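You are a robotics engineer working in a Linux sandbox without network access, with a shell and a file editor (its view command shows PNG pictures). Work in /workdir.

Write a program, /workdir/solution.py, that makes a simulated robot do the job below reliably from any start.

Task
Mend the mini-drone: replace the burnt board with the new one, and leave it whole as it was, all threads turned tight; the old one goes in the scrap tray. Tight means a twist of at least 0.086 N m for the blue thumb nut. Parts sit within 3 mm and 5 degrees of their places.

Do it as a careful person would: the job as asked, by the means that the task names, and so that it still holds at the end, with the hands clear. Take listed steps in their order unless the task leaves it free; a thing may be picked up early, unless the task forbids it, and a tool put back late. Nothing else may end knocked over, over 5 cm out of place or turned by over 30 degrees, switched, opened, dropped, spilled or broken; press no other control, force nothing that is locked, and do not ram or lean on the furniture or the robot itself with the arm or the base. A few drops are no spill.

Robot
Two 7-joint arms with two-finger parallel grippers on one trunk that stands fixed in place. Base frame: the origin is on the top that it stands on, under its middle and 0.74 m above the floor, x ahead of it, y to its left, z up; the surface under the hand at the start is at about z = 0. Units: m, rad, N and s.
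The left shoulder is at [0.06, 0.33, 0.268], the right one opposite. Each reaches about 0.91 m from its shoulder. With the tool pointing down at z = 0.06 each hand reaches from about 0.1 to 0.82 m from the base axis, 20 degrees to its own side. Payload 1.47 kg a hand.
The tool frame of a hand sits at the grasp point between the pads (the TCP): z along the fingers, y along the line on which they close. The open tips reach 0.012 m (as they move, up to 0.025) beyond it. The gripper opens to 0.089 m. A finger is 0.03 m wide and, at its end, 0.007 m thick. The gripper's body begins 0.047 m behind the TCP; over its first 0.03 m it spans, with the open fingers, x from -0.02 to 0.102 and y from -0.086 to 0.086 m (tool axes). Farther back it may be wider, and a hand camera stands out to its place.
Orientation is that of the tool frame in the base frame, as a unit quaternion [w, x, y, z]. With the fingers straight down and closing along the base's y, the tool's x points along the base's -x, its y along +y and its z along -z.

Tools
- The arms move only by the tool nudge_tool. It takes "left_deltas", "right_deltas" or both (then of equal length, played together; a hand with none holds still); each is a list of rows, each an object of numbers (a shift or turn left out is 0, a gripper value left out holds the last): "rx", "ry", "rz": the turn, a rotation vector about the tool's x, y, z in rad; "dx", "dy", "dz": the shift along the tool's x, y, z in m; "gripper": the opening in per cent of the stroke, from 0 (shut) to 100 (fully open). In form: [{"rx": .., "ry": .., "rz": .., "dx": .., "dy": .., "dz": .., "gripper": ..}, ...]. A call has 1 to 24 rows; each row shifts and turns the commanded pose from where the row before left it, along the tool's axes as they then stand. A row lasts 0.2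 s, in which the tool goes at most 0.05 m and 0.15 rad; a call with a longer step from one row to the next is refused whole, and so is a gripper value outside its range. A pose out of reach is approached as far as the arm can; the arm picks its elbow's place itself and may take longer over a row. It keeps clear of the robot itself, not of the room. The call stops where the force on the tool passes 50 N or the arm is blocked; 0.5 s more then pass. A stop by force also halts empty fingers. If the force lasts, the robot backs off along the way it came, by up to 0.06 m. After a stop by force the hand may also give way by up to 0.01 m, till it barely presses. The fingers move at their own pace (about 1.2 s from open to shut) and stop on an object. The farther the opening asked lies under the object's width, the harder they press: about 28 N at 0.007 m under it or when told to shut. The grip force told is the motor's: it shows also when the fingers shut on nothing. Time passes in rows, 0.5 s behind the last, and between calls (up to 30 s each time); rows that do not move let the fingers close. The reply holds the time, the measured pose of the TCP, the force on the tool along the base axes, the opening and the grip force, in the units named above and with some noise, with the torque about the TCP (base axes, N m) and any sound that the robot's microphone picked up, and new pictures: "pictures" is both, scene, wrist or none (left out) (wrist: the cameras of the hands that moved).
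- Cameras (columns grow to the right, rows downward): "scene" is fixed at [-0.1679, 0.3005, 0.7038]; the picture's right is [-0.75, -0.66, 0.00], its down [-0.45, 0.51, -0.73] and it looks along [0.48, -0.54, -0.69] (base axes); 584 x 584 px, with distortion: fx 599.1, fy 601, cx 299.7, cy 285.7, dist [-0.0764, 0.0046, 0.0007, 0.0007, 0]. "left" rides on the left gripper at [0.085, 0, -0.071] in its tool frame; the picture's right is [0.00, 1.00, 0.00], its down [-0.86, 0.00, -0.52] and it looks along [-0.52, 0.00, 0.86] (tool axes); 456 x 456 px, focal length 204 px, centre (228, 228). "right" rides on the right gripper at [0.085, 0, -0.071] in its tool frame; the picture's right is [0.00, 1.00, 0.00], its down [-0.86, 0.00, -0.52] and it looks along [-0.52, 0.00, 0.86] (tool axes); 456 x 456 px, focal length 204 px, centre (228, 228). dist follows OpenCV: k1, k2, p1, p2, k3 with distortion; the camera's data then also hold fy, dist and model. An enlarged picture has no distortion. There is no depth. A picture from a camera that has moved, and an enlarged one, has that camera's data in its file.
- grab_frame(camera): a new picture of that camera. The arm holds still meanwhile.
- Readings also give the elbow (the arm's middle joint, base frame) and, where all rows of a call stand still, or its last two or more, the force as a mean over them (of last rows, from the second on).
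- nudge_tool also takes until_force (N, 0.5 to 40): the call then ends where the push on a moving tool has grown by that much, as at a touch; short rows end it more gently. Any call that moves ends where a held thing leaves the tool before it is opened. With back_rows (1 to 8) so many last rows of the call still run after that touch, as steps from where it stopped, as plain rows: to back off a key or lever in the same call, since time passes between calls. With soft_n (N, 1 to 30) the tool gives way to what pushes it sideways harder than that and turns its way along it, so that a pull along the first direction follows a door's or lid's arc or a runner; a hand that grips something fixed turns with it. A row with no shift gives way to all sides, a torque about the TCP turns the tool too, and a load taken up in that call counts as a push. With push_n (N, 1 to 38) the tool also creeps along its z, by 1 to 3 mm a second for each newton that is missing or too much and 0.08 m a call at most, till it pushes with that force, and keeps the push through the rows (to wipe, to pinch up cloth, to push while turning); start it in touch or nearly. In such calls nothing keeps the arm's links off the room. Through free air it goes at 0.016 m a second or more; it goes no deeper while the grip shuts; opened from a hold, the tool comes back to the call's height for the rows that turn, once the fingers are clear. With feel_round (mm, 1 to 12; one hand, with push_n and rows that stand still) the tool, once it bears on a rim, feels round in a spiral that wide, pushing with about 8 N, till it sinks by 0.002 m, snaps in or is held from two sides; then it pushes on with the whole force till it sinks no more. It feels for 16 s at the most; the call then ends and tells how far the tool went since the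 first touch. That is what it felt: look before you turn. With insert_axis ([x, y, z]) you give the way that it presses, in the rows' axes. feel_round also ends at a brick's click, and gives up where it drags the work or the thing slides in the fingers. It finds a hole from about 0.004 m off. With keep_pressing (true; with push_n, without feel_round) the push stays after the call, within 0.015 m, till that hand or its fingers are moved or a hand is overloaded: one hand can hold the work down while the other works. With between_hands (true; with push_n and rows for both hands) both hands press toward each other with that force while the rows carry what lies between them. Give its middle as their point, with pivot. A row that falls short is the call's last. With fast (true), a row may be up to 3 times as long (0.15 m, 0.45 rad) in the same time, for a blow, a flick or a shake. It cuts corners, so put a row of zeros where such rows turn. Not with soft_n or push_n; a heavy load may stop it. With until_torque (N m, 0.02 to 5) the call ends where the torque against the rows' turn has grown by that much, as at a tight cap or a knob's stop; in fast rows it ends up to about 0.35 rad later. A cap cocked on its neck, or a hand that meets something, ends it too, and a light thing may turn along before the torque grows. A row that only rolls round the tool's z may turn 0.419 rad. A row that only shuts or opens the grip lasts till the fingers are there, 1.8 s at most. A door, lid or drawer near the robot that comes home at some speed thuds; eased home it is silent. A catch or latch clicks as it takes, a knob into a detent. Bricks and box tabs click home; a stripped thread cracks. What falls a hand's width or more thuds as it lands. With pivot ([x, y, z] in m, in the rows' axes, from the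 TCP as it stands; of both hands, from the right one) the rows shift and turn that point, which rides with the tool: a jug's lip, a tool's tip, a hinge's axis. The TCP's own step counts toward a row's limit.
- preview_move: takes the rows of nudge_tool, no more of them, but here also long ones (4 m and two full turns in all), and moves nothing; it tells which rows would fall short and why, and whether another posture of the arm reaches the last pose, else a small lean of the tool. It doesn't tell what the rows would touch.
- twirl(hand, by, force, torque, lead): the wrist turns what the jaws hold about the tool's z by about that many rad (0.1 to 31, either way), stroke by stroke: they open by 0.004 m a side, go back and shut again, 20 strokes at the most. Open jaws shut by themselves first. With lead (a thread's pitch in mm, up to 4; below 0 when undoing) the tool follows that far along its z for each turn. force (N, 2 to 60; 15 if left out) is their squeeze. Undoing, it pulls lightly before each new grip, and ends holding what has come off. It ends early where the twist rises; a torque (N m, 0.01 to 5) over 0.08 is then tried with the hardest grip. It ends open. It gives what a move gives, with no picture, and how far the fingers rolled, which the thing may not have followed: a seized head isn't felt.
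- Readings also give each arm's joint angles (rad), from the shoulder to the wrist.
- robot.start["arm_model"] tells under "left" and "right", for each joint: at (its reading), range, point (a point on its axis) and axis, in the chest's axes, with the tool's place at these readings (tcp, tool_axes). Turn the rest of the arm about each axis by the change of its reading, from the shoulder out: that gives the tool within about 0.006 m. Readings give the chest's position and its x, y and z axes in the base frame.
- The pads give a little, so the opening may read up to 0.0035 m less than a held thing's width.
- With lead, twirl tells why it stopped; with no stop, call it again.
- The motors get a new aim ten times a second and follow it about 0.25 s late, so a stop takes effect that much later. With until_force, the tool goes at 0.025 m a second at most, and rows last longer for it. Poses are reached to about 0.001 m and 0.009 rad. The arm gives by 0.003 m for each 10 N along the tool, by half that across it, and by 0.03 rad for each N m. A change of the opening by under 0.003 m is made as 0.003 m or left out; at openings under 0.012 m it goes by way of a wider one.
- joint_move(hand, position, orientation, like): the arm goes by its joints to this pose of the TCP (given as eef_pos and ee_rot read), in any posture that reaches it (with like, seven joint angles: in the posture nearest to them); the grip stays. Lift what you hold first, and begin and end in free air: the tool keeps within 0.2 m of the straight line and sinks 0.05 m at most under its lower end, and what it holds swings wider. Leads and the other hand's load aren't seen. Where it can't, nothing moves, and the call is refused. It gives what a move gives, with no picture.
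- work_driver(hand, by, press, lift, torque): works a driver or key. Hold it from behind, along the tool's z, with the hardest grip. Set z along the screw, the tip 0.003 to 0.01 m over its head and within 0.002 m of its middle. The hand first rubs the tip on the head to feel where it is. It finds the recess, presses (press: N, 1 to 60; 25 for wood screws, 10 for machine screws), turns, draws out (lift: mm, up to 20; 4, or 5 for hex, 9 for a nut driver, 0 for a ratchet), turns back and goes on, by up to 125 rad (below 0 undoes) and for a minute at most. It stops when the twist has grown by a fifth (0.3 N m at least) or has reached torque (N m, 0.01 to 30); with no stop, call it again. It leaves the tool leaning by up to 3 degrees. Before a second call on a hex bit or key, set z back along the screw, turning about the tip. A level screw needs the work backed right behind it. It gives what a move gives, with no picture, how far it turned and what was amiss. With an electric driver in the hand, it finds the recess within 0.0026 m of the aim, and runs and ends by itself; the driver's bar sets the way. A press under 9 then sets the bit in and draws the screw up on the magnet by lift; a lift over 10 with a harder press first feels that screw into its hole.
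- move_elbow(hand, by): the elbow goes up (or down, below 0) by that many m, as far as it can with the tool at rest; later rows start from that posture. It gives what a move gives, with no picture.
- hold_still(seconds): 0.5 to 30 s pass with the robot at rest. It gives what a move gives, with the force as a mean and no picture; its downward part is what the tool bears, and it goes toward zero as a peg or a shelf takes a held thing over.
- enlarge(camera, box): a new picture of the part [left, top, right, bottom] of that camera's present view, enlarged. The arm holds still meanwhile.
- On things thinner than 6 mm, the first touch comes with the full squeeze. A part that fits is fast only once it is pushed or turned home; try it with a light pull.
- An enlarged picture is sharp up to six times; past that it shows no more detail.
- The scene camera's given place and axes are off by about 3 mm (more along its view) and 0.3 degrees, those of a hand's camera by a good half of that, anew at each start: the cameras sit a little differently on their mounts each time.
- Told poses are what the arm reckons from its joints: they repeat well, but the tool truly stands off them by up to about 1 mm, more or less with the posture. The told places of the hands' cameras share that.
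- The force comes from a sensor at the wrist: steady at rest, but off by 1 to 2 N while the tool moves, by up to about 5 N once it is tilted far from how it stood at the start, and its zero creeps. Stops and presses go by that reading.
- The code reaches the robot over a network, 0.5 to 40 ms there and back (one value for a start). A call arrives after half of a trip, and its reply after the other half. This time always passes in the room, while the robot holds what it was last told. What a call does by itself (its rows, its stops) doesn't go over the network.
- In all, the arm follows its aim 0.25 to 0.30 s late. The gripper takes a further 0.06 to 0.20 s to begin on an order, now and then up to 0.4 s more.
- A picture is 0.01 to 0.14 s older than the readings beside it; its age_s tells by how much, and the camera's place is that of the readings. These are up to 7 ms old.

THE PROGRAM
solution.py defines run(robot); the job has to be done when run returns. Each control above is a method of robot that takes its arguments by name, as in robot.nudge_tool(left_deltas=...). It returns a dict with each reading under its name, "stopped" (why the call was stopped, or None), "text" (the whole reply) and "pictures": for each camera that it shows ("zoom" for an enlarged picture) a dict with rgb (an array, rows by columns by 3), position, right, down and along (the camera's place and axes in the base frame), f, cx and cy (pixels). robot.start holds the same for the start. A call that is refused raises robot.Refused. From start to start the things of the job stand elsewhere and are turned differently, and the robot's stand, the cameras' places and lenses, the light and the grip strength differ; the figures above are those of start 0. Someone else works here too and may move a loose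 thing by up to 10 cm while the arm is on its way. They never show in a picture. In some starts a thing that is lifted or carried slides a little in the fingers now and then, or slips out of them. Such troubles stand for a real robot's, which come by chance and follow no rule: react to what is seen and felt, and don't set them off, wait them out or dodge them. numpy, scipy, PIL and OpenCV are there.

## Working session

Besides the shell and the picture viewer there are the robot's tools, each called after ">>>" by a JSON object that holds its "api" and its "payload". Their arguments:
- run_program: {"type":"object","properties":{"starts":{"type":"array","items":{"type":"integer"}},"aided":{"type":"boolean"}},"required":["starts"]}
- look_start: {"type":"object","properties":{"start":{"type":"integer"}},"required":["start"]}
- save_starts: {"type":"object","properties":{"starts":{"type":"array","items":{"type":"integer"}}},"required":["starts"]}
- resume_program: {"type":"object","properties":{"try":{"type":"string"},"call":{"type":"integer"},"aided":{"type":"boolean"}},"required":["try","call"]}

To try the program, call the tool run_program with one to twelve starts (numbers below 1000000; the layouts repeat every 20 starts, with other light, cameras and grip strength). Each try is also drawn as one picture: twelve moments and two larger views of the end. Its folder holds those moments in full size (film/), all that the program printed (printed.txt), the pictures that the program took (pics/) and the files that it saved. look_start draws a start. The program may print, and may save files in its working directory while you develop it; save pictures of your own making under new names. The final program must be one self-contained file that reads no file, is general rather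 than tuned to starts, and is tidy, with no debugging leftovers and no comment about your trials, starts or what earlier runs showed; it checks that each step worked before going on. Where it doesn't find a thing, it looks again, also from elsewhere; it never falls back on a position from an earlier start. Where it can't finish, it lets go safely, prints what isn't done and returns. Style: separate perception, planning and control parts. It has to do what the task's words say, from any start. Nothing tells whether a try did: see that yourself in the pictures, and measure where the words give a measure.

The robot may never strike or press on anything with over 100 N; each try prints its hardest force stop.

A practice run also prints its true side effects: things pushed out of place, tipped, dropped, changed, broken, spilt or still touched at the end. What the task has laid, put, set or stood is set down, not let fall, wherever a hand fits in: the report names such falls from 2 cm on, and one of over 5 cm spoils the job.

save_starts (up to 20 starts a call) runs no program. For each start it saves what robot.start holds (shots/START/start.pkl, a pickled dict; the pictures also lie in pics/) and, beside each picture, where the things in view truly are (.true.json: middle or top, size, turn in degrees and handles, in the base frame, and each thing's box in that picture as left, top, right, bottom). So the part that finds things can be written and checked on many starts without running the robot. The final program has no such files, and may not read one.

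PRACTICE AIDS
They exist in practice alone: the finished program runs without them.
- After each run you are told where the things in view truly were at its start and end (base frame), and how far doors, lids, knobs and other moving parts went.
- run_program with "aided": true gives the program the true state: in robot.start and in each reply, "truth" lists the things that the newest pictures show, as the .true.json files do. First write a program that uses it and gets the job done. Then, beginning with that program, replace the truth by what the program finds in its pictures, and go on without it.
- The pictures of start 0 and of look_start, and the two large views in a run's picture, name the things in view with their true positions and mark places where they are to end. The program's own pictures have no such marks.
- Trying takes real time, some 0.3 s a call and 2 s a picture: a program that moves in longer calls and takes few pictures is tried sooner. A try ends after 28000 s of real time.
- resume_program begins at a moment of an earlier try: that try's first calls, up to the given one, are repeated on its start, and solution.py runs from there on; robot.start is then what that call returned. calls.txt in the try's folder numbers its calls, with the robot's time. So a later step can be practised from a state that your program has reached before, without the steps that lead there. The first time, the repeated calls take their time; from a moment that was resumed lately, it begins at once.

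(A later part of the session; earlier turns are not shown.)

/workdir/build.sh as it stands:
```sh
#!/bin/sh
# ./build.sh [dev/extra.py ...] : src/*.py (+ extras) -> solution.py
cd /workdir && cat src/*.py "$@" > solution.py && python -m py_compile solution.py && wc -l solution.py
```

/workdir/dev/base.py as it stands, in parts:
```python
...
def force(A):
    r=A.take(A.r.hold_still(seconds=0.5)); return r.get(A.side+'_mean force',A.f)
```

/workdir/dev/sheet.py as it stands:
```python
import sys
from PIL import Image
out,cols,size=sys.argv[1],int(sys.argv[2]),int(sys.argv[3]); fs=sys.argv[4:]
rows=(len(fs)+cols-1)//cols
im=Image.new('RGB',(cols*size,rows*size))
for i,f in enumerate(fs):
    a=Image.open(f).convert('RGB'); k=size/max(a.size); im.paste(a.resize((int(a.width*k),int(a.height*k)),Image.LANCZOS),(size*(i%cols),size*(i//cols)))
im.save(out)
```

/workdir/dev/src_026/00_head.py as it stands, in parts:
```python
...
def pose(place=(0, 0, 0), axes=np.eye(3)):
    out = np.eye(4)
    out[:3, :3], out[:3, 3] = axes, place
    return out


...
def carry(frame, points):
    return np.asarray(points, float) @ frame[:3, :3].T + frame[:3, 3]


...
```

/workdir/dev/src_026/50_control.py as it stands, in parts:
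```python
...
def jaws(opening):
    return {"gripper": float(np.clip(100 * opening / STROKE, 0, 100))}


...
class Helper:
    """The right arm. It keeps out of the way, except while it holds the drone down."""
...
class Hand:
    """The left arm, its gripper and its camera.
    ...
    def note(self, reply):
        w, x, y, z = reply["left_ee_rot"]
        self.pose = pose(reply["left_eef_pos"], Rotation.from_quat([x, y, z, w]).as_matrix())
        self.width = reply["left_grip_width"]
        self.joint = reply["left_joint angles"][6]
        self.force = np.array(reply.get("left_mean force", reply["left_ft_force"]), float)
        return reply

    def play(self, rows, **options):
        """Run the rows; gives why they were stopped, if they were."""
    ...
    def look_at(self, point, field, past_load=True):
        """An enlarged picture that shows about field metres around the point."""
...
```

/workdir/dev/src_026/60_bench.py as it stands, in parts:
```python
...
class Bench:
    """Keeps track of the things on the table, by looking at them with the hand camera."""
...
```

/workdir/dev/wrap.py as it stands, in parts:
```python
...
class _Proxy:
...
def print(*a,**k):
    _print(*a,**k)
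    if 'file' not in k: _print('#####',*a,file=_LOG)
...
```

```bash
cd /workdir; cat dev/lib.py; ls runs/025_start23/pics | grep png | tr '\n' ' '; echo; for r in runs/027_start1*; do echo $r $(ls $r/pics | grep zoom.png | sed -n 15,22p | tr '\n' ' '); done
```

```text
import json,glob,sys,pickle,os
for _f in sorted(glob.glob('/workdir/src/*.py')): exec(open(_f).read())
np.set_printoptions(precision=2,suppress=True,linewidth=190)
def pic(run,n):
    ns=[int(l.split()[0]) for l in open(f'/workdir/runs/{run}/log.txt') if re.match(r'\d+ (enlarge|grab_frame)',l)]
    f=sorted((x for x in glob.glob(f'/workdir/runs/{run}/pics/*.png') if '/000_' not in x),key=lambda x:int(os.path.basename(x).split('_')[0]))[-len(ns):][ns.index(n)]; j=json.load(open(f[:-4]+'.json')); j['rgb']=cv2.imread(f)[...,::-1].copy(); return j
def P(F): return f"[{F[0,3]*1e3:.2f} {F[1,3]*1e3:.2f} {F[2,3]*1e3:.2f}] y{np.degrees(yaw_of(F)):.1f} t{np.degrees(tilt_of(F)):.1f}"
def calls(run):
    out={}
    for l in open(f'/workdir/runs/{run}/log.txt'):
        m=re.match(r'(\d+) .*t=([\d.]+) (\[[^\]]*\])',l)
        if m: out[int(m.group(1))]=np.array(eval(m.group(3)))
    return out
def overlay(view,model,F,scale=1):
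    im=cv2.resize(view.rgb.clip(0,255).astype('u1'),None,fx=scale,fy=scale)
    e=find_edges(view,model,F,0.8*MM); ok=e[3]&(abs(edge_misses(view,F,e))<0.25e-3)
    for p,o in zip(view.project(carry(F,e[0])),ok): cv2.circle(im,tuple(((p+.5)*scale).astype(int)),1,(0,255,0) if o else (255,0,0),-1)
    return im
def show(ims,cols=4,name='a'):
    ims=list(ims); h,w=ims[0].shape[:2]; ims=[cv2.resize(i.clip(0,255).astype('u1'),(w,h)) for i in ims]
    while len(ims)%cols and len(ims)>cols: ims.append(np.zeros_like(ims[0]))
    cv2.imwrite(f'/workdir/view/{name}.png',np.vstack([np.hstack(ims[i:i+cols]) for i in range(0,len(ims),cols)])[...,::-1])
000_left.png 000_right.png 000_scene.png 002_left.png 007_left.png 010_left.png 014_zoom.png 016_zoom.png 018_zoom.png 021_zoom.png 023_zoom.png 028_zoom.png 030_zoom.png 035_zoom.png 089_zoom.png 095_zoom.png 106_zoom.png 108_zoom.png 112_zoom.png 161_zoom.png 166_zoom.png 176_zoom.png 178_zoom.png 182_zoom.png 187_zoom.png 191_zoom.png 201_zoom.png 203_zoom.png 208_zoom.png 212_zoom.png 216_zoom.png 217_zoom.png 226_zoom.png 228_zoom.png 231_zoom.png 233_zoom.png 238_left.png 240_left.png 243_zoom.png 245_zoom.png 250_zoom.png 254_zoom.png 256_zoom.png 259_zoom.png 262_zoom.png 269_zoom.png 271_zoom.png 275_zoom.png 277_zoom.png 283_zoom.png 287_zoom.png 289_zoom.png 292_zoom.png 295_zoom.png 302_zoom.png 304_zoom.png 308_zoom.png 310_zoom.png 315_zoom.png 319_zoom.png 321_zoom.png 324_zoom.png 334_zoom.png 336_zoom.png 339_zoom.png 343_zoom.png 345_zoom.png 348_zoom.png 350_zoom.png 353_zoom.png 357_zoom.png 366_zoom.png 368_zoom.png 371_zoom.png 376_zoom.png 378_zoom.png 381_zoom.png 383_zoom.png 390_zoom.png 399_left.png 401_left.png 404_zoom.png 406_zoom.png 410_zoom.png 415_zoom.png 417_zoom.png 420_zoom.png 422_zoom.png 429_zoom.png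 431_zoom.png 435_zoom.png 437_zoom.png 441_zoom.png 445_zoom.png 447_zoom.png 450_zoom.png 452_zoom.png 459_zoom.png 461_zoom.png 465_zoom.png 467_zoom.png 476_zoom.png 528_zoom.png 634_zoom.png 636_zoom.png 639_zoom.png 641_zoom.png 644_zoom.png 646_zoom.png 
runs/027_start100 165_zoom.png 175_zoom.png 178_zoom.png 182_zoom.png 186_zoom.png 191_zoom.png 201_zoom.png 203_zoom.png
runs/027_start101 171_zoom.png 181_zoom.png 184_zoom.png 188_zoom.png 192_zoom.png 197_zoom.png 207_zoom.png 209_zoom.png
runs/027_start102 167_zoom.png 176_zoom.png 179_zoom.png 183_zoom.png 187_zoom.png 192_zoom.png 202_zoom.png 204_zoom.png
runs/027_start103 165_zoom.png 175_zoom.png 177_zoom.png 181_zoom.png 186_zoom.png 190_zoom.png 200_zoom.png 202_zoom.png
runs/027_start104 168_zoom.png 178_zoom.png 180_zoom.png 184_zoom.png 188_zoom.png 193_zoom.png 203_zoom.png 205_zoom.png
runs/027_start105 166_zoom.png 176_zoom.png 178_zoom.png 183_zoom.png 187_zoom.png 192_zoom.png 201_zoom.png 204_zoom.png
runs/027_start106 165_zoom.png 175_zoom.png 178_zoom.png 182_zoom.png 186_zoom.png 191_zoom.png 201_zoom.png 203_zoom.png
runs/027_start107 166_zoom.png 176_zoom.png 178_zoom.png 183_zoom.png 188_zoom.png 192_zoom.png 202_zoom.png 204_zoom.png
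runs/027_start108 165_zoom.png 174_zoom.png 177_zoom.png 181_zoom.png 185_zoom.png 190_zoom.png 198_zoom.png 200_zoom.png
runs/027_start109 166_zoom.png 176_zoom.png 178_zoom.png 182_zoom.png 187_zoom.png 191_zoom.png 201_zoom.png 203_zoom.png
runs/027_start110 167_zoom.png 177_zoom.png 179_zoom.png 183_zoom.png 187_zoom.png 192_zoom.png 202_zoom.png 204_zoom.png
runs/027_start111 167_zoom.png 176_zoom.png 179_zoom.png 183_zoom.png 188_zoom.png 192_zoom.png 202_zoom.png 204_zoom.png
```

```bash
cd /workdir/runs; python /workdir/dev/sheet.py /workdir/view/s103b.png 3 520 027_start103/pics/206_zoom.png 025_start23/pics/208_zoom.png 029_start103/pics/226_zoom.png 027_start103/pics/211_zoom.png 025_start23/pics/212_zoom.png 029_start103/pics/293_zoom.png
```

```text
(no output)
```

View /workdir/view/s103b.png

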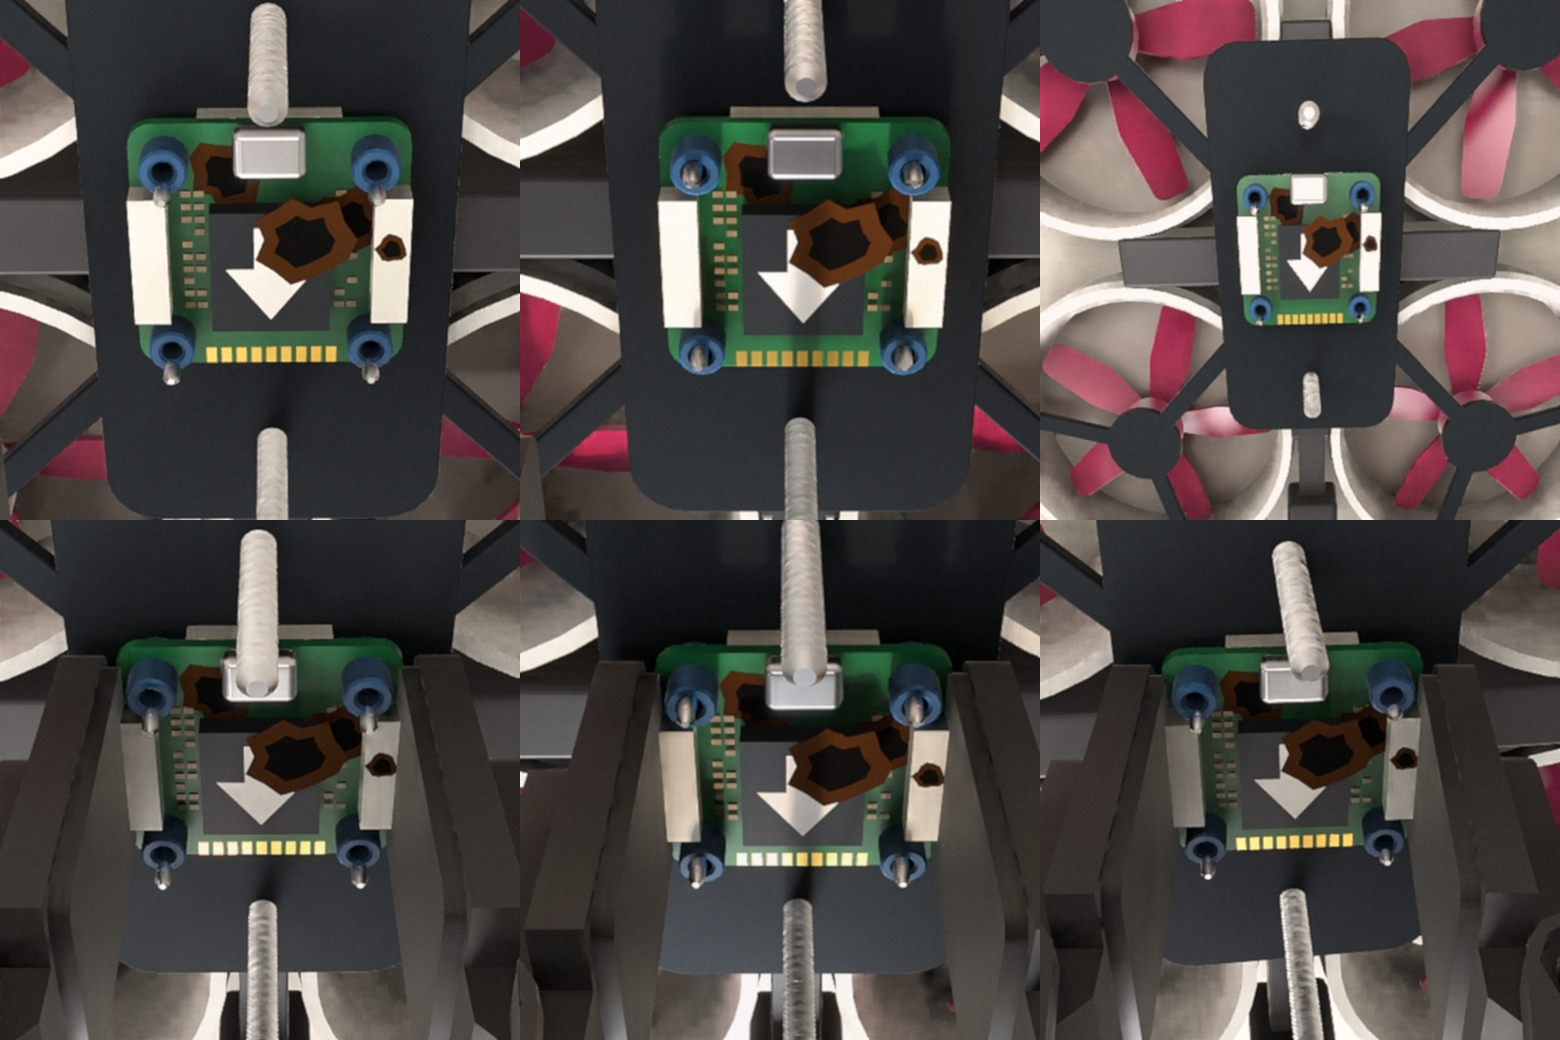

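```bash
cd /workdir; sed -n 1,150p runs/027_start103/calls.txt | awk '{printf "%s:%s:%s ", $1,$2,substr($4,1,4)}'; cat > dev/x10.py <<'EOF'

def run(robot):
    r=robot.grab_frame(camera='left')
    print(r.get('left_eef_pos'),robot.start.get('left_eef_pos'),robot.start.get('left_grip_width'))
    for t in r['truth']:
        if t['name'] in('ducted frame','burnt board','drone canopy'): print(t)
EOF
./build.sh dev/x10.py; cd runs/027_start103/pics; python /workdir/dev/sheet.py /workdir/view/s103c.png 4 400 014_zoom.png 016_zoom.png 105_zoom.png 108_zoom.png 175_zoom.png 177_zoom.png 181_zoom.png 186_zoom.png
```

```text
1:1.0:hold 2:1.1:grab 3:2.0:move 4:5.7:join 5:9.5:nudg 6:9.5:grab 7:13.3:nudg 8:13.3:grab 9:16.1:prev 10:19.1:nudg 11:19.1:enla 12:21.1:nudg 13:21.1:enla 14:23.4:nudg 15:23.4:enla 16:27.4:nudg 17:27.4:enla 18:31.4:nudg 19:31.5:enla 20:32.7:move 21:32.7:prev 22:34.9:nudg 23:35.0:enla 24:37.0:nudg 25:37.0:enla 26:37.1:prev 27:38.9:nudg 28:42.3:nudg 29:42.3:enla 30:44.1:nudg 31:46.7:nudg 32:46.7:prev 33:46.7:prev 34:48.7:nudg 35:50.1:nudg 36:53.5:nudg 37:54.3:nudg 38:58.2:nudg 39:59.4:nudg 40:62.8:nudg 41:63.5:nudg 42:67.3:nudg 43:68.7:nudg 44:72.1:nudg 45:72.9:nudg 46:76.7:nudg 47:78.3:nudg 48:81.7:nudg 49:82.5:nudg 50:86.3:nudg 51:87.7:nudg 52:91.1:nudg 53:91.9:nudg 54:95.7:nudg 55:97.1:nudg 56:100.5:nudg 57:101.2:nudg 58:104.9:nudg 59:106.1:nudg 60:109.5:nudg 61:110.3:nudg 62:114.2:nudg 63:115.2:hold 64:116.6:nudg 65:120.0:nudg 66:120.8:nudg 67:122.6:nudg 68:123.6:hold 69:124.6:nudg 70:125.4:nudg 71:125.4:enla 72:126.6:nudg 73:128.8:prev 74:134.2:nudg 75:134.2:enla 76:136.3:nudg 77:137.8:nudg 78:140.7:nudg 79:141.9:nudg 80:143.3:nudg 81:144.2:move 82:144.2:prev 83:147.6:nudg 84:147.6:enla 85:149.6:nudg 86:149.6:enla 87:149.7:prev 88:151.5:nudg 89:151.6:enla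 90:153.6:nudg 91:156.2:nudg 92:156.2:prev 93:156.2:prev 94:158.6:nudg 95:160.0:nudg 96:163.3:nudg 97:165.0:nudg 98:169.4:nudg 99:170.8:nudg 100:174.2:nudg 101:174.9:nudg 102:178.7:nudg 103:179.9:nudg 104:183.3:nudg 105:184.1:nudg 106:188.1:nudg 107:189.3:nudg 108:192.8:nudg 109:193.6:nudg 110:197.5:nudg 111:198.7:nudg 112:202.1:nudg 113:202.9:nudg 114:206.7:nudg 115:207.9:nudg 116:211.2:nudg 117:212.0:nudg 118:215.8:nudg 119:217.0:nudg 120:220.4:nudg 121:221.2:nudg 122:225.0:nudg 123:226.0:hold 124:227.4:nudg 125:230.8:nudg 126:231.6:nudg 127:233.3:nudg 128:234.4:hold 129:235.4:nudg 130:236.2:nudg 131:236.2:enla 132:237.4:nudg 133:239.4:prev 134:243.8:nudg 135:243.9:enla 136:245.9:nudg 137:247.5:nudg 138:250.1:nudg 139:251.3:nudg 140:252.7:nudg 141:253.6:move 142:253.6:prev 143:257.4:nudg 144:257.4:enla 145:259.4:nudg 146:259.4:enla 147:259.5:prev 148:260.9:nudg 149:263.1:nudg 150:263.1:enla 1876 solution.py
```

View /workdir/view/s103c.png

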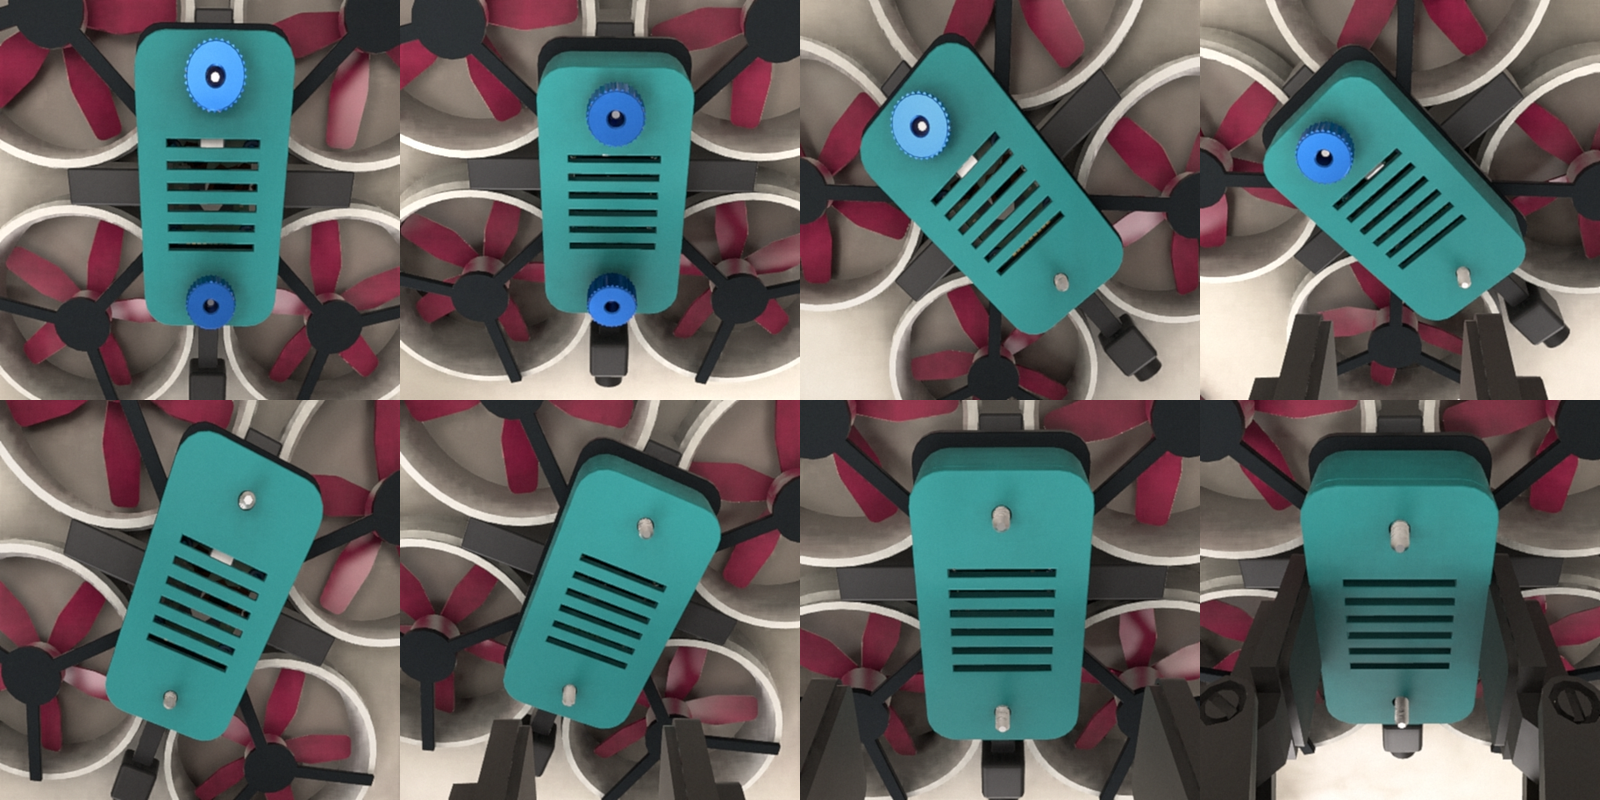

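>>> {"api": "resume_program", "payload": {"try": "027_start103", "call": 144, "aided": true}}

```text
start 103: the program ran to its end; ended at 257 s after 1 calls; force stops 0; side effects: none; picture: runs/030_start103/film.png
truly, at the start (base frame, m): ducted frame middle [0.237, -0.117, 0.03], turned -91.0 degrees; new board middle [0.202, 0.12, 0.013], turned 38.0 degrees; drone canopy middle [0.238, -0.117, 0.043], turned -91.0 degrees; blue thumb nut middle [0.207, -0.117, 0.059], turned -91.0 degrees; blue thumb nut middle [0.269, -0.118, 0.059], turned -91.0 degrees; burnt board middle [0.238, -0.117, 0.038], turned -91.0 degrees; scrap tray top [0.23, -0.3, 0.004], turned -93.0 degrees; mini-drone leaflet middle [0.509, -0.219, 0.133], turned -77.0 degrees; lithium cell middle [0.381, 0.193, 0.041], turned -90.0 degrees; lithium cell middle [0.329, 0.193, 0.041], turned -90.0 degrees; scrap tray middle [0.23, -0.3, 0.011], turned -93.0 degrees; lithium cell middle [0.381, 0.245, 0.041], turned -90.0 degrees; lithium cell middle [0.329, 0.245, 0.041], turned -90.0 degrees; spares pad middle [0.217, 0.087, 0.004], turned -102.0 degrees; cell stand middle [0.355, 0.245, 0.009], turned -90.0 degrees; lithium cell middle [0.381, 0.297, 0.041], turned -90.0 degrees
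truly, at the end (base frame, m): ducted frame middle [0.237, -0.116, 0.03], turned -88.0 degrees; new board middle [0.202, 0.12, 0.013], turned 38.0 degrees; drone canopy middle [0.238, -0.116, 0.043], turned -88.0 degrees; blue thumb nut middle [0.338, -0.24, 0.006], turned 15.0 degrees; blue thumb nut middle [0.42, 0.056, 0.006], turned 72.0 degrees; burnt board middle [0.238, -0.116, 0.038], turned -88.0 degrees; scrap tray top [0.23, -0.3, 0.004], turned -93.0 degrees; scrap tray middle [0.23, -0.3, 0.011], turned -93.0 degrees; spares pad middle [0.217, 0.087, 0.004], turned -102.0 degrees; mini-drone leaflet middle [0.509, -0.219, 0.133], turned -77.0 degrees; brass thumb nut middle [0.187, 0.21, 0.012], turned 90.0 degrees; lithium cell middle [0.329, 0.193, 0.041], turned -90.0 degrees; red socket cap middle [0.243, 0.21, 0.014], turned -90.0 degrees; lithium cell middle [0.381, 0.193, 0.041], turned -90.0 degrees; small parts board middle [0.215, 0.245, 0.01], turned -90.0 degrees; lithium cell middle [0.329, 0.245, 0.041], turned -90.0 degrees
None [0.1828, -0.1389, 0.1539] 0.0257
{'name': 'ducted frame', 'centre': [0.237, -0.116, 0.03], 'size': [0.19, 0.19, 0.06], 'yaw': -88.0, 'tilt': 0, 'foot_top_z': [0.0, 0.061]}
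{'name': 'drone canopy', 'centre': [0.238, -0.116, 0.043], 'size': [0.045, 0.084, 0.02], 'yaw': -88.0, 'tilt': 0, 'foot_top_z': [0.033, 0.053]}
{'name': 'burnt board', 'centre': [0.238, -0.116, 0.038], 'size': [0.034, 0.034, 0.009], 'yaw': -88.0, 'tilt': 0, 'foot_top_z': [0.033, 0.042]}
```

>>> {"api": "resume_program", "payload": {"try": "027_start103", "call": 155, "aided": true}}

```text
start 103: the program ran to its end; ended at 272 s after 1 calls; force stops 0; side effects: whoop canopy is still touched; picture: runs/031_start103/film.png
truly, at the start (base frame, m): ducted frame middle [0.237, -0.117, 0.03], turned -91.0 degrees; new board middle [0.202, 0.12, 0.013], turned 38.0 degrees; drone canopy middle [0.238, -0.117, 0.043], turned -91.0 degrees; blue thumb nut middle [0.207, -0.117, 0.059], turned -91.0 degrees; blue thumb nut middle [0.269, -0.118, 0.059], turned -91.0 degrees; burnt board middle [0.238, -0.117, 0.038], turned -91.0 degrees; scrap tray top [0.23, -0.3, 0.004], turned -93.0 degrees; mini-drone leaflet middle [0.509, -0.219, 0.133], turned -77.0 degrees; lithium cell middle [0.381, 0.193, 0.041], turned -90.0 degrees; lithium cell middle [0.329, 0.193, 0.041], turned -90.0 degrees; scrap tray middle [0.23, -0.3, 0.011], turned -93.0 degrees; lithium cell middle [0.381, 0.245, 0.041], turned -90.0 degrees; lithium cell middle [0.329, 0.245, 0.041], turned -90.0 degrees; spares pad middle [0.217, 0.087, 0.004], turned -102.0 degrees; cell stand middle [0.355, 0.245, 0.009], turned -90.0 degrees; lithium cell middle [0.381, 0.297, 0.041], turned -90.0 degrees
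truly, at the end (base frame, m): ducted frame middle [0.232, -0.116, 0.03], turned -88.0 degrees; new board middle [0.202, 0.12, 0.013], turned 38.0 degrees; drone canopy middle [0.233, -0.116, 0.078], turned -88.0 degrees; blue thumb nut middle [0.338, -0.24, 0.006], turned 15.0 degrees; blue thumb nut middle [0.42, 0.056, 0.006], turned 72.0 degrees; burnt board middle [0.236, -0.116, 0.038], turned -88.0 degrees; scrap tray top [0.23, -0.3, 0.004], turned -93.0 degrees; scrap tray middle [0.23, -0.3, 0.011], turned -93.0 degrees; spares pad middle [0.217, 0.087, 0.004], turned -102.0 degrees; mini-drone leaflet middle [0.509, -0.219, 0.133], turned -77.0 degrees; lithium cell middle [0.329, 0.193, 0.041], turned -90.0 degrees; red socket cap middle [0.243, 0.21, 0.014], turned -90.0 degrees; brass thumb nut middle [0.187, 0.21, 0.012], turned 90.0 degrees; lithium cell middle [0.381, 0.193, 0.041], turned -90.0 degrees; small parts board middle [0.215, 0.245, 0.01], turned -90.0 degrees; lithium cell middle [0.329, 0.245, 0.041], turned -90.0 degrees
None [0.2375, -0.1156, 0.0953] 0.0449
{'name': 'ducted frame', 'centre': [0.232, -0.116, 0.03], 'size': [0.19, 0.19, 0.06], 'yaw': -88.0, 'tilt': 0, 'foot_top_z': [0.0, 0.061]}
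{'name': 'drone canopy', 'centre': [0.233, -0.116, 0.078], 'size': [0.045, 0.084, 0.02], 'yaw': -88.0, 'tilt': 1, 'foot_top_z': [0.067, 0.089]}
```

```bash
cd /workdir; head -3 runs/029_start103/calls.txt; grep -n "" runs/029_start103/calls.txt | sed -n 200,222p | cut -c1-60; grep -v "truth\|  fit" runs/029_start103/log.txt | sed -n 25,60p | cut -c1-220
```

```text
1 1.0 s hold_still
2 1.1 s grab_frame
3 2.0 s move_elbow
200:200 346.6 s hold_still
201:201 346.6 s grab_frame
202:202 348.0 s nudge_tool
203:203 349.1 s hold_still
204:204 349.1 s grab_frame
205:205 350.7 s nudge_tool
206:206 351.9 s hold_still
207:207 351.9 s grab_frame
208:208 352.7 s nudge_tool
209:209 353.8 s hold_still
210:210 353.8 s grab_frame
211:211 354.6 s nudge_tool
212:212 355.7 s hold_still
213:213 355.7 s grab_frame
214:214 356.5 s nudge_tool
215:215 357.7 s hold_still
216:216 357.7 s grab_frame
217:217 358.5 s nudge_tool
218:218 359.6 s hold_still
219:219 359.6 s grab_frame
220:220 360.4 s nudge_tool
221:221 361.5 s hold_still
222:222 361.6 s grab_frame
18 nudge 0  {'until_force': 3} t=337.5 [0.2351, 0.0567, 0.1823] q7 1.173 E [0.0109, 0.3919, 0.5549] w 0.0888 F [-0.7, -0.4, -0.4] T [0.07, -0.09, 0.0] right joints allow a turn about the tool's z of: [2.443, -3.665] | st
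19 nudge 0  {'push_n': 10, 'keep_pressing': True, 'insert_axis': [0.6051864057360395, -0.0, 0.7960837985490559]} t=339.3 [0.2351, 0.0567, 0.1823] q7 1.173 E [0.0109, 0.3919, 0.5549] w 0.0888 F [-0.67, -0.44, -0.41] T [0.
20 nudge 1 [52]  t=340.9 [0.2351, 0.0567, 0.1823] q7 1.173 w 0.0455 F [-0.66, -0.5, -0.43] T [0.08, -0.1, 0.01]  [0.2991, -0.1984, 0.0605] [-0.2, -0.6, 9.9]
21 nudge 11   t=343.7 [0.2347, -0.1155, 0.1144] q7 1.255 w 0.0455 F [-0.76, -0.64, -0.14] T [0.07, -0.11, 0.01]  [0.2991, -0.1984, 0.0605] [-0.2, -0.2, 9.8]
    go [-1.1, -0.4, -0.3, -0.3, -0.1, -0.1]
22 nudge 6   t=345.4 [0.2351, -0.1153, 0.059] q7 1.283 w 0.0455 F [-0.6, -0.71, -0.59] T [0.06, -0.07, 0.0]  [0.2991, -0.1984, 0.0605] [-0.1, -0.3, 9.8]
    go [-0.7, -0.2, -0.7, -0.2, -0.1, -0.2]
23 hold_ 0  {'seconds': 0.6} t=346.6 [0.2351, -0.1153, 0.059] q7 1.283 E [0.1231, 0.21, 0.5331] w 0.0455 F [-0.56, -0.4, -0.33] T [0.06, -0.07, 0.0]  [0.2991, -0.1984, 0.0605] [-0.2, -0.3, 9.8]
24 grab_frame {'camera': 'left'}
##### open [ 235.1 -115.3   59. ] w 0.0455 F [-0.56 -0.4  -0.33] T [0.06, -0.07, 0.0] {'ducted': ([233.0, -115.0, 30.0], -88.0, 0), 'burnt ': ([236.0, -115.0, 38.0], -88.0, 0)}
25 nudge 1 [0]  t=348.0 [0.235, -0.1151, 0.059] q7 1.283 w 0.0343 F [-0.67, 0.16, -0.08] T [0.09, -0.09, 0.02]  [0.2992, -0.1984, 0.0605] [-0.2, -0.3, 9.9]
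26 hold_ 0  {'seconds': 0.6} t=349.1 [0.235, -0.1151, 0.059] q7 1.283 E [0.1231, 0.21, 0.5331] w 0.0343 F [-0.86, 0.79, -0.04] T [0.1, -0.06, 0.02]  [0.2992, -0.1984, 0.0605] [-0.1, -0.4, 9.9]
27 grab_frame {'camera': 'left'}
##### shut [ 235.  -115.1   59. ] w 0.0343 F [-0.86  0.79 -0.04] T [0.1, -0.06, 0.02] {'ducted': ([233.0, -115.0, 30.0], -88.0, 0), 'burnt ': ([236.0, -115.0, 38.0], -88.0, 0)}
28 nudge 1   t=350.7 [0.2352, -0.1149, 0.0594] q7 1.283 w 0.0343 F [0.3, -1.4, -2.0] T [0.15, -0.1, -0.02]  [0.2992, -0.1982, 0.0606] [-0.1, 0.3, 9.8]
29 hold_ 0  {'seconds': 0.6} t=351.9 [0.2351, -0.1152, 0.0597] q7 1.283 E [0.1231, 0.21, 0.5331] w 0.0343 F [0.21, -1.16, -2.12] T [0.17, -0.06, 0.02]  [0.2992, -0.1982, 0.0606] [0.1, 0.0, 9.9]
30 grab_frame {'camera': 'left'}
##### up0 [ 235.1 -115.2   59.7] w 0.0343 F [ 0.21 -1.16 -2.12] T [0.17, -0.06, 0.02] {'ducted': ([233.0, -115.0, 31.0], -88.0, 0), 'burnt ': ([236.0, -115.0, 38.0], -88.0, 0)}
31 nudge 1   t=352.7 [0.2352, -0.1152, 0.06] q7 1.283 w 0.0343 F [0.4, -1.5, -2.7] T [0.22, -0.04, 0.01]  [0.2995, -0.1982, 0.0606] [0.1, 0.3, 10.1]
32 hold_ 0  {'seconds': 0.6} t=353.8 [0.2352, -0.1151, 0.0601] q7 1.283 E [0.1231, 0.21, 0.5331] w 0.0343 F [0.22, -1.42, -2.61] T [0.21, -0.08, 0.01]  [0.2995, -0.1982, 0.0606] [0.2, 0.4, 10.0]
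33 grab_frame {'camera': 'left'}
##### up1 [ 235.2 -115.1   60.1] w 0.0343 F [ 0.22 -1.42 -2.61] T [0.21, -0.08, 0.01] {'ducted': ([233.0, -115.0, 31.0], -88.0, 1), 'burnt ': ([236.0, -115.0, 39.0], -88.0, 0)}
34 nudge 1   t=354.6 [0.2354, -0.1147, 0.0608] q7 1.281 w 0.0343 F [0.6, -2.1, -4.2] T [0.32, -0.01, 0.02]  [0.2994, -0.1979, 0.0606] [0.0, 0.9, 10.2]
35 hold_ 0  {'seconds': 0.6} t=355.7 [0.2354, -0.1147, 0.0611] q7 1.281 E [0.1231, 0.21, 0.5331] w 0.0343 F [0.36, -1.79, -4.92] T [0.29, -0.03, 0.03]  [0.2995, -0.198, 0.0607] [0.0, 1.0, 10.2]
36 grab_frame {'camera': 'left'}
##### up2 [ 235.4 -114.7   61.1] w 0.0343 F [ 0.36 -1.79 -4.92] T [0.29, -0.03, 0.03] {'ducted': ([233.0, -115.0, 32.0], -88.0, 1), 'burnt ': ([236.0, -115.0, 40.0], -88.0, 0)}
37 nudge 1   t=356.5 [0.2351, -0.1151, 0.0616] q7 1.286 w 0.0343 F [1.1, -1.2, -7.1] T [0.38, 0.0, 0.08]  [0.2994, -0.198, 0.0607] [0.2, 0.8, 10.3]
38 hold_ 0  {'seconds': 0.6} t=357.7 [0.235, -0.1151, 0.0618] q7 1.286 E [0.1231, 0.21, 0.5331] w 0.0343 F [1.17, -0.7, -6.97] T [0.38, 0.02, 0.12]  [0.2994, -0.198, 0.0607] [0.0, 1.0, 10.0]
39 grab_frame {'camera': 'left'}
##### up3 [ 235.  -115.1   61.8] w 0.0343 F [ 1.17 -0.7  -6.97] T [0.38, 0.02, 0.12] {'ducted': ([232.0, -115.0, 33.0], -88.0, 1), 'burnt ': ([236.0, -115.0, 40.0], -88.0, 1)}
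40 nudge 1   t=358.5 [0.2352, -0.1149, 0.0622] q7 1.283 w 0.0343 F [1.1, -1.8, -7.6] T [0.41, 0.04, 0.08]  [0.2994, -0.1978, 0.0607] [-0.1, 1.4, 10.4]
41 hold_ 0  {'seconds': 0.6} t=359.6 [0.2353, -0.115, 0.0624] q7 1.283 E [0.123, 0.211, 0.5341] w 0.0343 F [0.97, -1.69, -7.46] T [0.4, 0.02, 0.07]  [0.2994, -0.1979, 0.0607] [-0.1, 1.3, 10.6]
42 grab_frame {'camera': 'left'}
##### up4 [ 235.3 -115.    62.4] w 0.0343 F [ 0.97 -1.69 -7.46] T [0.4, 0.02, 0.07] {'ducted': ([232.0, -115.0, 33.0], -88.0, 2), 'burnt ': ([236.0, -115.0, 41.0], -88.0, 1)}
43 nudge 1   t=360.4 [0.2349, -0.1148, 0.0633] q7 1.286 w 0.0343 F [1.0, -2.1, -8.1] T [0.49, -0.06, 0.09]  [0.2993, -0.1978, 0.0608] [-0.3, 2.8, 10.3]
44 hold_ 0  {'seconds': 0.6} t=361.5 [0.2348, -0.115, 0.0635] q7 1.288 E [0.1219, 0.211, 0.534] w 0.0343 F [1.31, -1.41, -7.56] T [0.45, -0.03, 0.12]  [0.2993, -0.198, 0.0608] [-0.4, 2.8, 10.2]
```

```bash
cd /workdir; cat > dev/x9.py <<'EOF'

def run(robot):
    robot=_Proxy(robot); hand=Hand(robot); helper=Helper(robot); bench=Bench(hand)
    def truth():
        r=robot.grab_frame(camera='left')
        return [(np.round(np.array(t['centre'])*1e3).astype(int).tolist(),t['yaw'],t['tilt']) for t in r['truth'] if t['name'] in('ducted frame','burnt board')]
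    def show(tag):
        r=robot.hold_still(seconds=0.6); hand.note(r)
        print(tag,np.round(hand.pose[:3,3]*1e3,1),'F',hand.force.round(1),r['right_ft_force'],truth())
    show('shut')
    hand.play([{'dz':0.003}]); show('press')
    hand.play([{'dz':-0.003}]); show('un')
    for k in range(10):
        hand.play([{'dx':-0.001}]); show(f'side{k}')
    hand.look_at(carry(hand.pose,[0,0,0.02]),0.07)
    hand.play([jaws(0.046)]); show('open')
    hand.look_at(carry(hand.pose,[0,0,0.02]),0.07)
EOF
./build.sh dev/wrap.py dev/x9.py
```

```text
1943 solution.py
```

>>> {"api": "resume_program", "payload": {"try": "029_start103", "call": 203, "aided": true}}

```text
start 103: the program ran to its end; ended at 377 s after 45 calls; force stops 0; side effects: whoop frame is still touched; picture: runs/032_start103/film.png
truly, at the start (base frame, m): ducted frame middle [0.237, -0.117, 0.03], turned -91.0 degrees; new board middle [0.202, 0.12, 0.013], turned 38.0 degrees; drone canopy middle [0.238, -0.117, 0.043], turned -91.0 degrees; blue thumb nut middle [0.207, -0.117, 0.059], turned -91.0 degrees; blue thumb nut middle [0.269, -0.118, 0.059], turned -91.0 degrees; burnt board middle [0.238, -0.117, 0.038], turned -91.0 degrees; scrap tray top [0.23, -0.3, 0.004], turned -93.0 degrees; mini-drone leaflet middle [0.509, -0.219, 0.133], turned -77.0 degrees; lithium cell middle [0.381, 0.193, 0.041], turned -90.0 degrees; lithium cell middle [0.329, 0.193, 0.041], turned -90.0 degrees; scrap tray middle [0.23, -0.3, 0.011], turned -93.0 degrees; lithium cell middle [0.381, 0.245, 0.041], turned -90.0 degrees; lithium cell middle [0.329, 0.245, 0.041], turned -90.0 degrees; spares pad middle [0.217, 0.087, 0.004], turned -102.0 degrees; cell stand middle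 [0.355, 0.245, 0.009], turned -90.0 degrees; lithium cell middle [0.381, 0.297, 0.041], turned -90.0 degrees
truly, at the end (base frame, m): ducted frame middle [0.228, -0.116, 0.03], turned -87.0 degrees; new board middle [0.202, 0.12, 0.013], turned 38.0 degrees; drone canopy middle [0.322, 0.037, 0.01], turned -118.0 degrees; blue thumb nut middle [0.338, -0.24, 0.006], turned 15.0 degrees; blue thumb nut middle [0.42, 0.056, 0.006], turned 72.0 degrees; burnt board middle [0.231, -0.116, 0.038], turned -87.0 degrees; scrap tray top [0.23, -0.3, 0.004], turned -93.0 degrees; scrap tray middle [0.23, -0.3, 0.011], turned -93.0 degrees; mini-drone leaflet middle [0.509, -0.219, 0.133], turned -77.0 degrees; spares pad middle [0.217, 0.087, 0.004], turned -102.0 degrees; lithium cell middle [0.329, 0.193, 0.041], turned -90.0 degrees; red socket cap middle [0.243, 0.21, 0.014], turned -90.0 degrees; brass thumb nut middle [0.187, 0.21, 0.012], turned 90.0 degrees; lithium cell middle [0.381, 0.193, 0.041], turned -90.0 degrees; small parts board middle [0.215, 0.245, 0.01], turned -90.0 degrees; cell stand middle [0.355, 0.245, 0.009], turned -90.0 degrees
shut [ 235.  -115.2   58.9] F [-0.9  0.9 -0.1] [0.0, -0.4, 9.9] [([233, -115, 30], -88.0, 0), ([236, -115, 38], -88.0, 0)]
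press [ 235.1 -115.2   58.9] F [-2.   3.6  6. ] [0.0, -0.3, 9.8] [([233, -115, 30], -88.0, 0), ([236, -115, 38], -88.0, 0)]
un [ 235.1 -115.2   58.9] F [-0.6 -0.1 -0.3] [0.1, -0.2, 9.8] [([233, -115, 30], -88.0, 0), ([236, -115, 38], -88.0, 0)]
side0 [ 234.9 -115.2   58.9] F [ 2.  -0.1 -0.3] [-0.1, -0.2, 9.8] [([232, -115, 30], -88.0, 0), ([236, -115, 38], -88.0, 0)]
side1 [ 234.2 -114.9   58.9] F [1.8 0.4 0.4] [-0.3, 0.5, 9.9] [([232, -115, 30], -88.0, 0), ([235, -115, 38], -88.0, 0)]
side2 [ 233.9 -114.7   59. ] F [2.1 0.5 0.2] [-0.5, 1.0, 10.1] [([231, -115, 30], -88.0, 0), ([235, -115, 38], -88.0, 0)]
side3 [ 233.  -115.1   59. ] F [2.9 0.5 0. ] [-1.2, 1.6, 10.3] [([230, -115, 30], -88.0, 0), ([234, -115, 38], -88.0, 0)]
side4 [ 232.5 -115.1   59. ] F [3.2 0.5 0.1] [-1.4, 1.2, 10.6] [([230, -115, 30], -88.0, 0), ([233, -115, 38], -88.0, 0)]
side5 [ 232.  -114.8   59.2] F [ 3.7  0.5 -0.3] [-2.0, 2.5, 10.5] [([229, -115, 30], -88.0, 0), ([233, -115, 38], -88.0, 0)]
side6 [ 231.5 -115.2   59. ] F [ 5.   0.2 -0.4] [-2.0, 1.9, 8.6] [([229, -115, 30], -87.0, 0), ([232, -115, 38], -87.0, 0)]
side7 [ 231.2 -115.4   59. ] F [ 5.1  0.3 -0.4] [-2.3, 1.8, 8.9] [([229, -116, 30], -87.0, 0), ([232, -115, 38], -87.0, 0)]
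side8 [ 230.4 -115.3   59.1] F [ 6.  -0.8 -0.4] [-2.7, 2.0, 9.1] [([228, -116, 30], -87.0, 0), ([231, -115, 38], -87.0, 0)]
side9 [ 229.6 -115.3   59.2] F [ 6.5 -1.  -0.4] [-3.2, 1.9, 9.5] [([227, -116, 30], -87.0, 0), ([231, -115, 38], -87.0, 0)]
open [ 229.5 -115.4   59.2] F [-0.7 -0.4 -0.5] [-2.2, 2.2, 11.3] [([228, -116, 30], -87.0, 0), ([231, -116, 38], -87.0, 0)]
```

```bash
cd /workdir; for r in runs/02[0-6]_start*; do [ -f $r/log.txt ] || continue; awk -v R=$(basename $r) '/^#####/{ if($0 !~ /done:/ && $0 !~ /calls/ && $0 ~ /slipped|shifted|missed/) print R, "   MSG", substr($0,7,80); if($0 ~ /done:/) last=substr($0,13) } /check_grip/{ s=$2; gsub(/[(,]/,"",s); if (s+0>1.0 || s=="inf") print R, "after", last, ":", s }' $r/log.txt; done | cut -c1-130 | head -70
```

```text
020_start14 after look over the table : inf
020_start15 after look over the table : inf
020_start15 after take off the canopy : 3.21
020_start6    MSG put on the second nut: the fingers missed the second nut
020_start6 after put on the first nut : inf
020_start6 after put on the first nut : inf
020_start6 after put on the first nut : inf
020_start7 after take off the canopy : 1.45
020_start7 after put on the new board : 3.66
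020_start8 after take off the first nut : inf
020_start8    MSG take off the canopy: the canopy slipped out of the fingers
020_start8 after put on the canopy : inf
021_start0    MSG put on the new board: the new board slipped out of the fingers
021_start1 after put on the canopy : inf
021_start10 after take off the first nut : inf
021_start10 after put on the canopy : inf
021_start10 after put on the canopy : inf
021_start10 after put on the canopy : inf
021_start17 after look over the table : inf
021_start18 after put on the canopy : inf
021_start2    MSG take off the first nut: the first nut slipped out of the fingers
021_start3 after put on the canopy : inf
021_start3 after put on the canopy : inf
021_start4 after look over the table : inf
021_start4 after scrap the burnt board : inf
021_start4 after scrap the burnt board : inf
021_start4 after scrap the burnt board : inf
021_start9 after scrap the burnt board : inf
021_start9 after scrap the burnt board : inf
021_start9 after scrap the burnt board : inf
022_start1 after  : inf
022_start1 after  : inf
022_start13 after  : inf
022_start13 after  : inf
022_start3 after  : inf
022_start3 after  : inf
022_start3 after  : inf
022_start3 after  : inf
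022_start5 after  : inf
022_start5 after  : inf
022_start5 after  : inf
022_start6 after  : inf
022_start6 after  : inf
022_start6 after  : inf
022_start8 after  : inf
022_start8 after  : inf
022_start8 after  : inf
022_start8 after  : inf
022_start8 after  : inf
022_start8 after  : inf
023_start0 after  : inf
023_start13 after  : inf
023_start13 after  : inf
023_start13 after  : inf
023_start13 after  : inf
023_start13    MSG recover the fingers missed the first nut 198
023_start13    MSG recover the fingers missed the first nut 213
023_start13    MSG recover the fingers missed the first nut 235
023_start13    MSG recover the fingers missed the first nut 250
023_start13    MSG recover the fingers missed the first nut 272
023_start18 after  : inf
023_start18 after  : inf
023_start18 after  : inf
023_start18 after  : inf
023_start18 after  : inf
023_start2 after  : inf
023_start2 after  : inf
023_start2 after  : inf
023_start2 after  : inf
023_start4 after  : inf
```

```bash
cd /workdir; for r in runs/02[56]_start*; do [ -f $r/log.txt ] || continue; awk -v R=$(basename $r) '/^#####/{ if($0 !~ /done:/ && $0 !~ /calls/) print R, "   MSG", substr($0,7,80); if($0 ~ /done:/) last=substr($0,13) } /check_grip/{ s=$2; gsub(/[(,]/,"",s); if (s+0>0.8 || s=="inf") print R, "after", last, ":", s }' $r/log.txt; done | cut -c1-130 | head -60; echo; for r in 020_start8 021_start0 021_start2 $(cd runs; grep -l slipped 02[56]_start*/log.txt | cut -d/ -f1); do echo == $r; grep -v "preview\|  fit\|truth" runs/$r/log.txt | grep -B3 -m1 "slipped" | grep nudge | sed 's/ q7.* w / w /; s/ F .*\] / /' | cut -c1-210; done
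```

```text
025_start20 after put on the new board : 2.01
025_start20 after put on the first nut : inf
025_start20 after put on the first nut : 1.69
025_start21 after put on the canopy : inf
025_start21 after put on the canopy : inf
025_start22 after look over the table : inf
025_start23 after look over the table : inf
025_start23 after scrap the burnt board : 1.99
025_start23 after put on the canopy : inf
025_start23 after put on the canopy : inf
025_start23    MSG put on the first nut: the first nut has shifted in the fingers
025_start23 after put on the canopy : inf
025_start23 after put on the canopy : inf
025_start23 after put on the canopy : inf
025_start23    MSG put on the first nut: the first nut has shifted in the fingers
025_start23 after put on the canopy : inf
025_start24 after take off the first nut : inf
025_start24    MSG put on the new board: the new board isn't in view
025_start24    MSG put on the new board: the new board isn't in view
025_start24 after scrap the burnt board : inf
025_start24 after scrap the burnt board : inf
025_start24 after scrap the burnt board : inf
025_start24 after put on the first nut : inf
025_start25    MSG put on the new board: the fingers missed the new board
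025_start25    MSG put on the new board: the new board slipped out of the fingers
025_start25 after put on the first nut : inf
025_start25 after put on the first nut : inf
025_start25 after put on the first nut : inf
025_start25    MSG put on the second nut: the second nut has shifted in the fingers
025_start25 after put on the first nut : inf
025_start25 after put on the first nut : inf
025_start25    MSG put on the second nut: the second nut has shifted in the fingers
025_start25 after put on the first nut : inf
025_start25 after put on the first nut : inf
025_start25    MSG put on the second nut: the second nut has shifted in the fingers
025_start25 after put on the first nut : inf
025_start25 after put on the first nut : inf
025_start25 after put on the first nut : inf
025_start25    MSG put on the second nut: the second nut has shifted in the fingers
025_start26 after take off the first nut : inf
025_start26 after scrap the burnt board : 2.6
025_start27    MSG put on the second nut: the fingers missed the second nut
025_start29 after look over the table : inf
025_start29 after scrap the burnt board : inf
025_start29 after scrap the burnt board : inf
025_start29 after scrap the burnt board : inf
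025_start29    MSG put on the second nut: the fingers missed the second nut
025_start29 after put on the first nut : inf
025_start30    MSG look over the table: the pictures of the canopy don't agree
025_start30    MSG look over the table: the pictures of the canopy don't agree
025_start30    MSG look over the table: the pictures of the canopy don't agree
025_start31    MSG put on the canopy: the fingers met something by the canopy
025_start31 after put on the first nut : inf
025_start31    MSG put on the second nut: the second nut has shifted in the fingers
025_start31 after put on the first nut : inf
025_start31 after put on the first nut : inf
026_start33 after scrap the burnt board : 1.77
026_start33 after put on the new board : 3.48
026_start33    MSG put on the first nut: the fingers missed the first nut
026_start33 after put on the first nut : 1.78

== 020_start8
159 nudge 7  {'until_force': 6} t=280.0 [0.3354, 0.0459, 0.045] w 0.0 stopped in row 7 (left hand): the held thing left the tool; the commanded pose is now the measured one
== 021_start0
224 nudge 11   t=364.8 [0.2055, -0.109, 0.1423] w 0.0 stopped in row 4 (left hand): the held thing left the tool; the commanded pose is now the measured one
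== 021_start2
72 nudge 3   t=125.8 [0.3229, -0.1083, 0.0976] w 0.0156 
74 nudge 17   t=130.2 [0.4089, 0.0471, 0.0728] w 0.0 stopped in row 17 (left hand): the held thing left the tool; the commanded pose is now the measured one
== 025_start25
253 nudge 16   t=410.8 [0.4034, -0.1322, 0.1405] w 0.0 heard: thud | stopped in row 6 (left hand): the held thing left the tool; the commanded pose is now the measured one
== 026_start34
157 nudge 6   t=274.3 [0.2936, -0.1266, 0.0947] w 0.0452 
159 nudge 18   t=276.2 [0.2366, -0.1323, 0.1354] w 0.006 stopped in row 5 (left hand): the held thing left the tool; the commanded pose is now the measured one
== 026_start39
155 nudge 6   t=272.1 [0.3269, -0.1258, 0.0953] w 0.0452 
157 nudge 17   t=275.8 [0.1584, -0.1319, 0.0734] w 0.0328 stopped in row 14 (left hand): the held thing left the tool; the commanded pose is now the measured one
```

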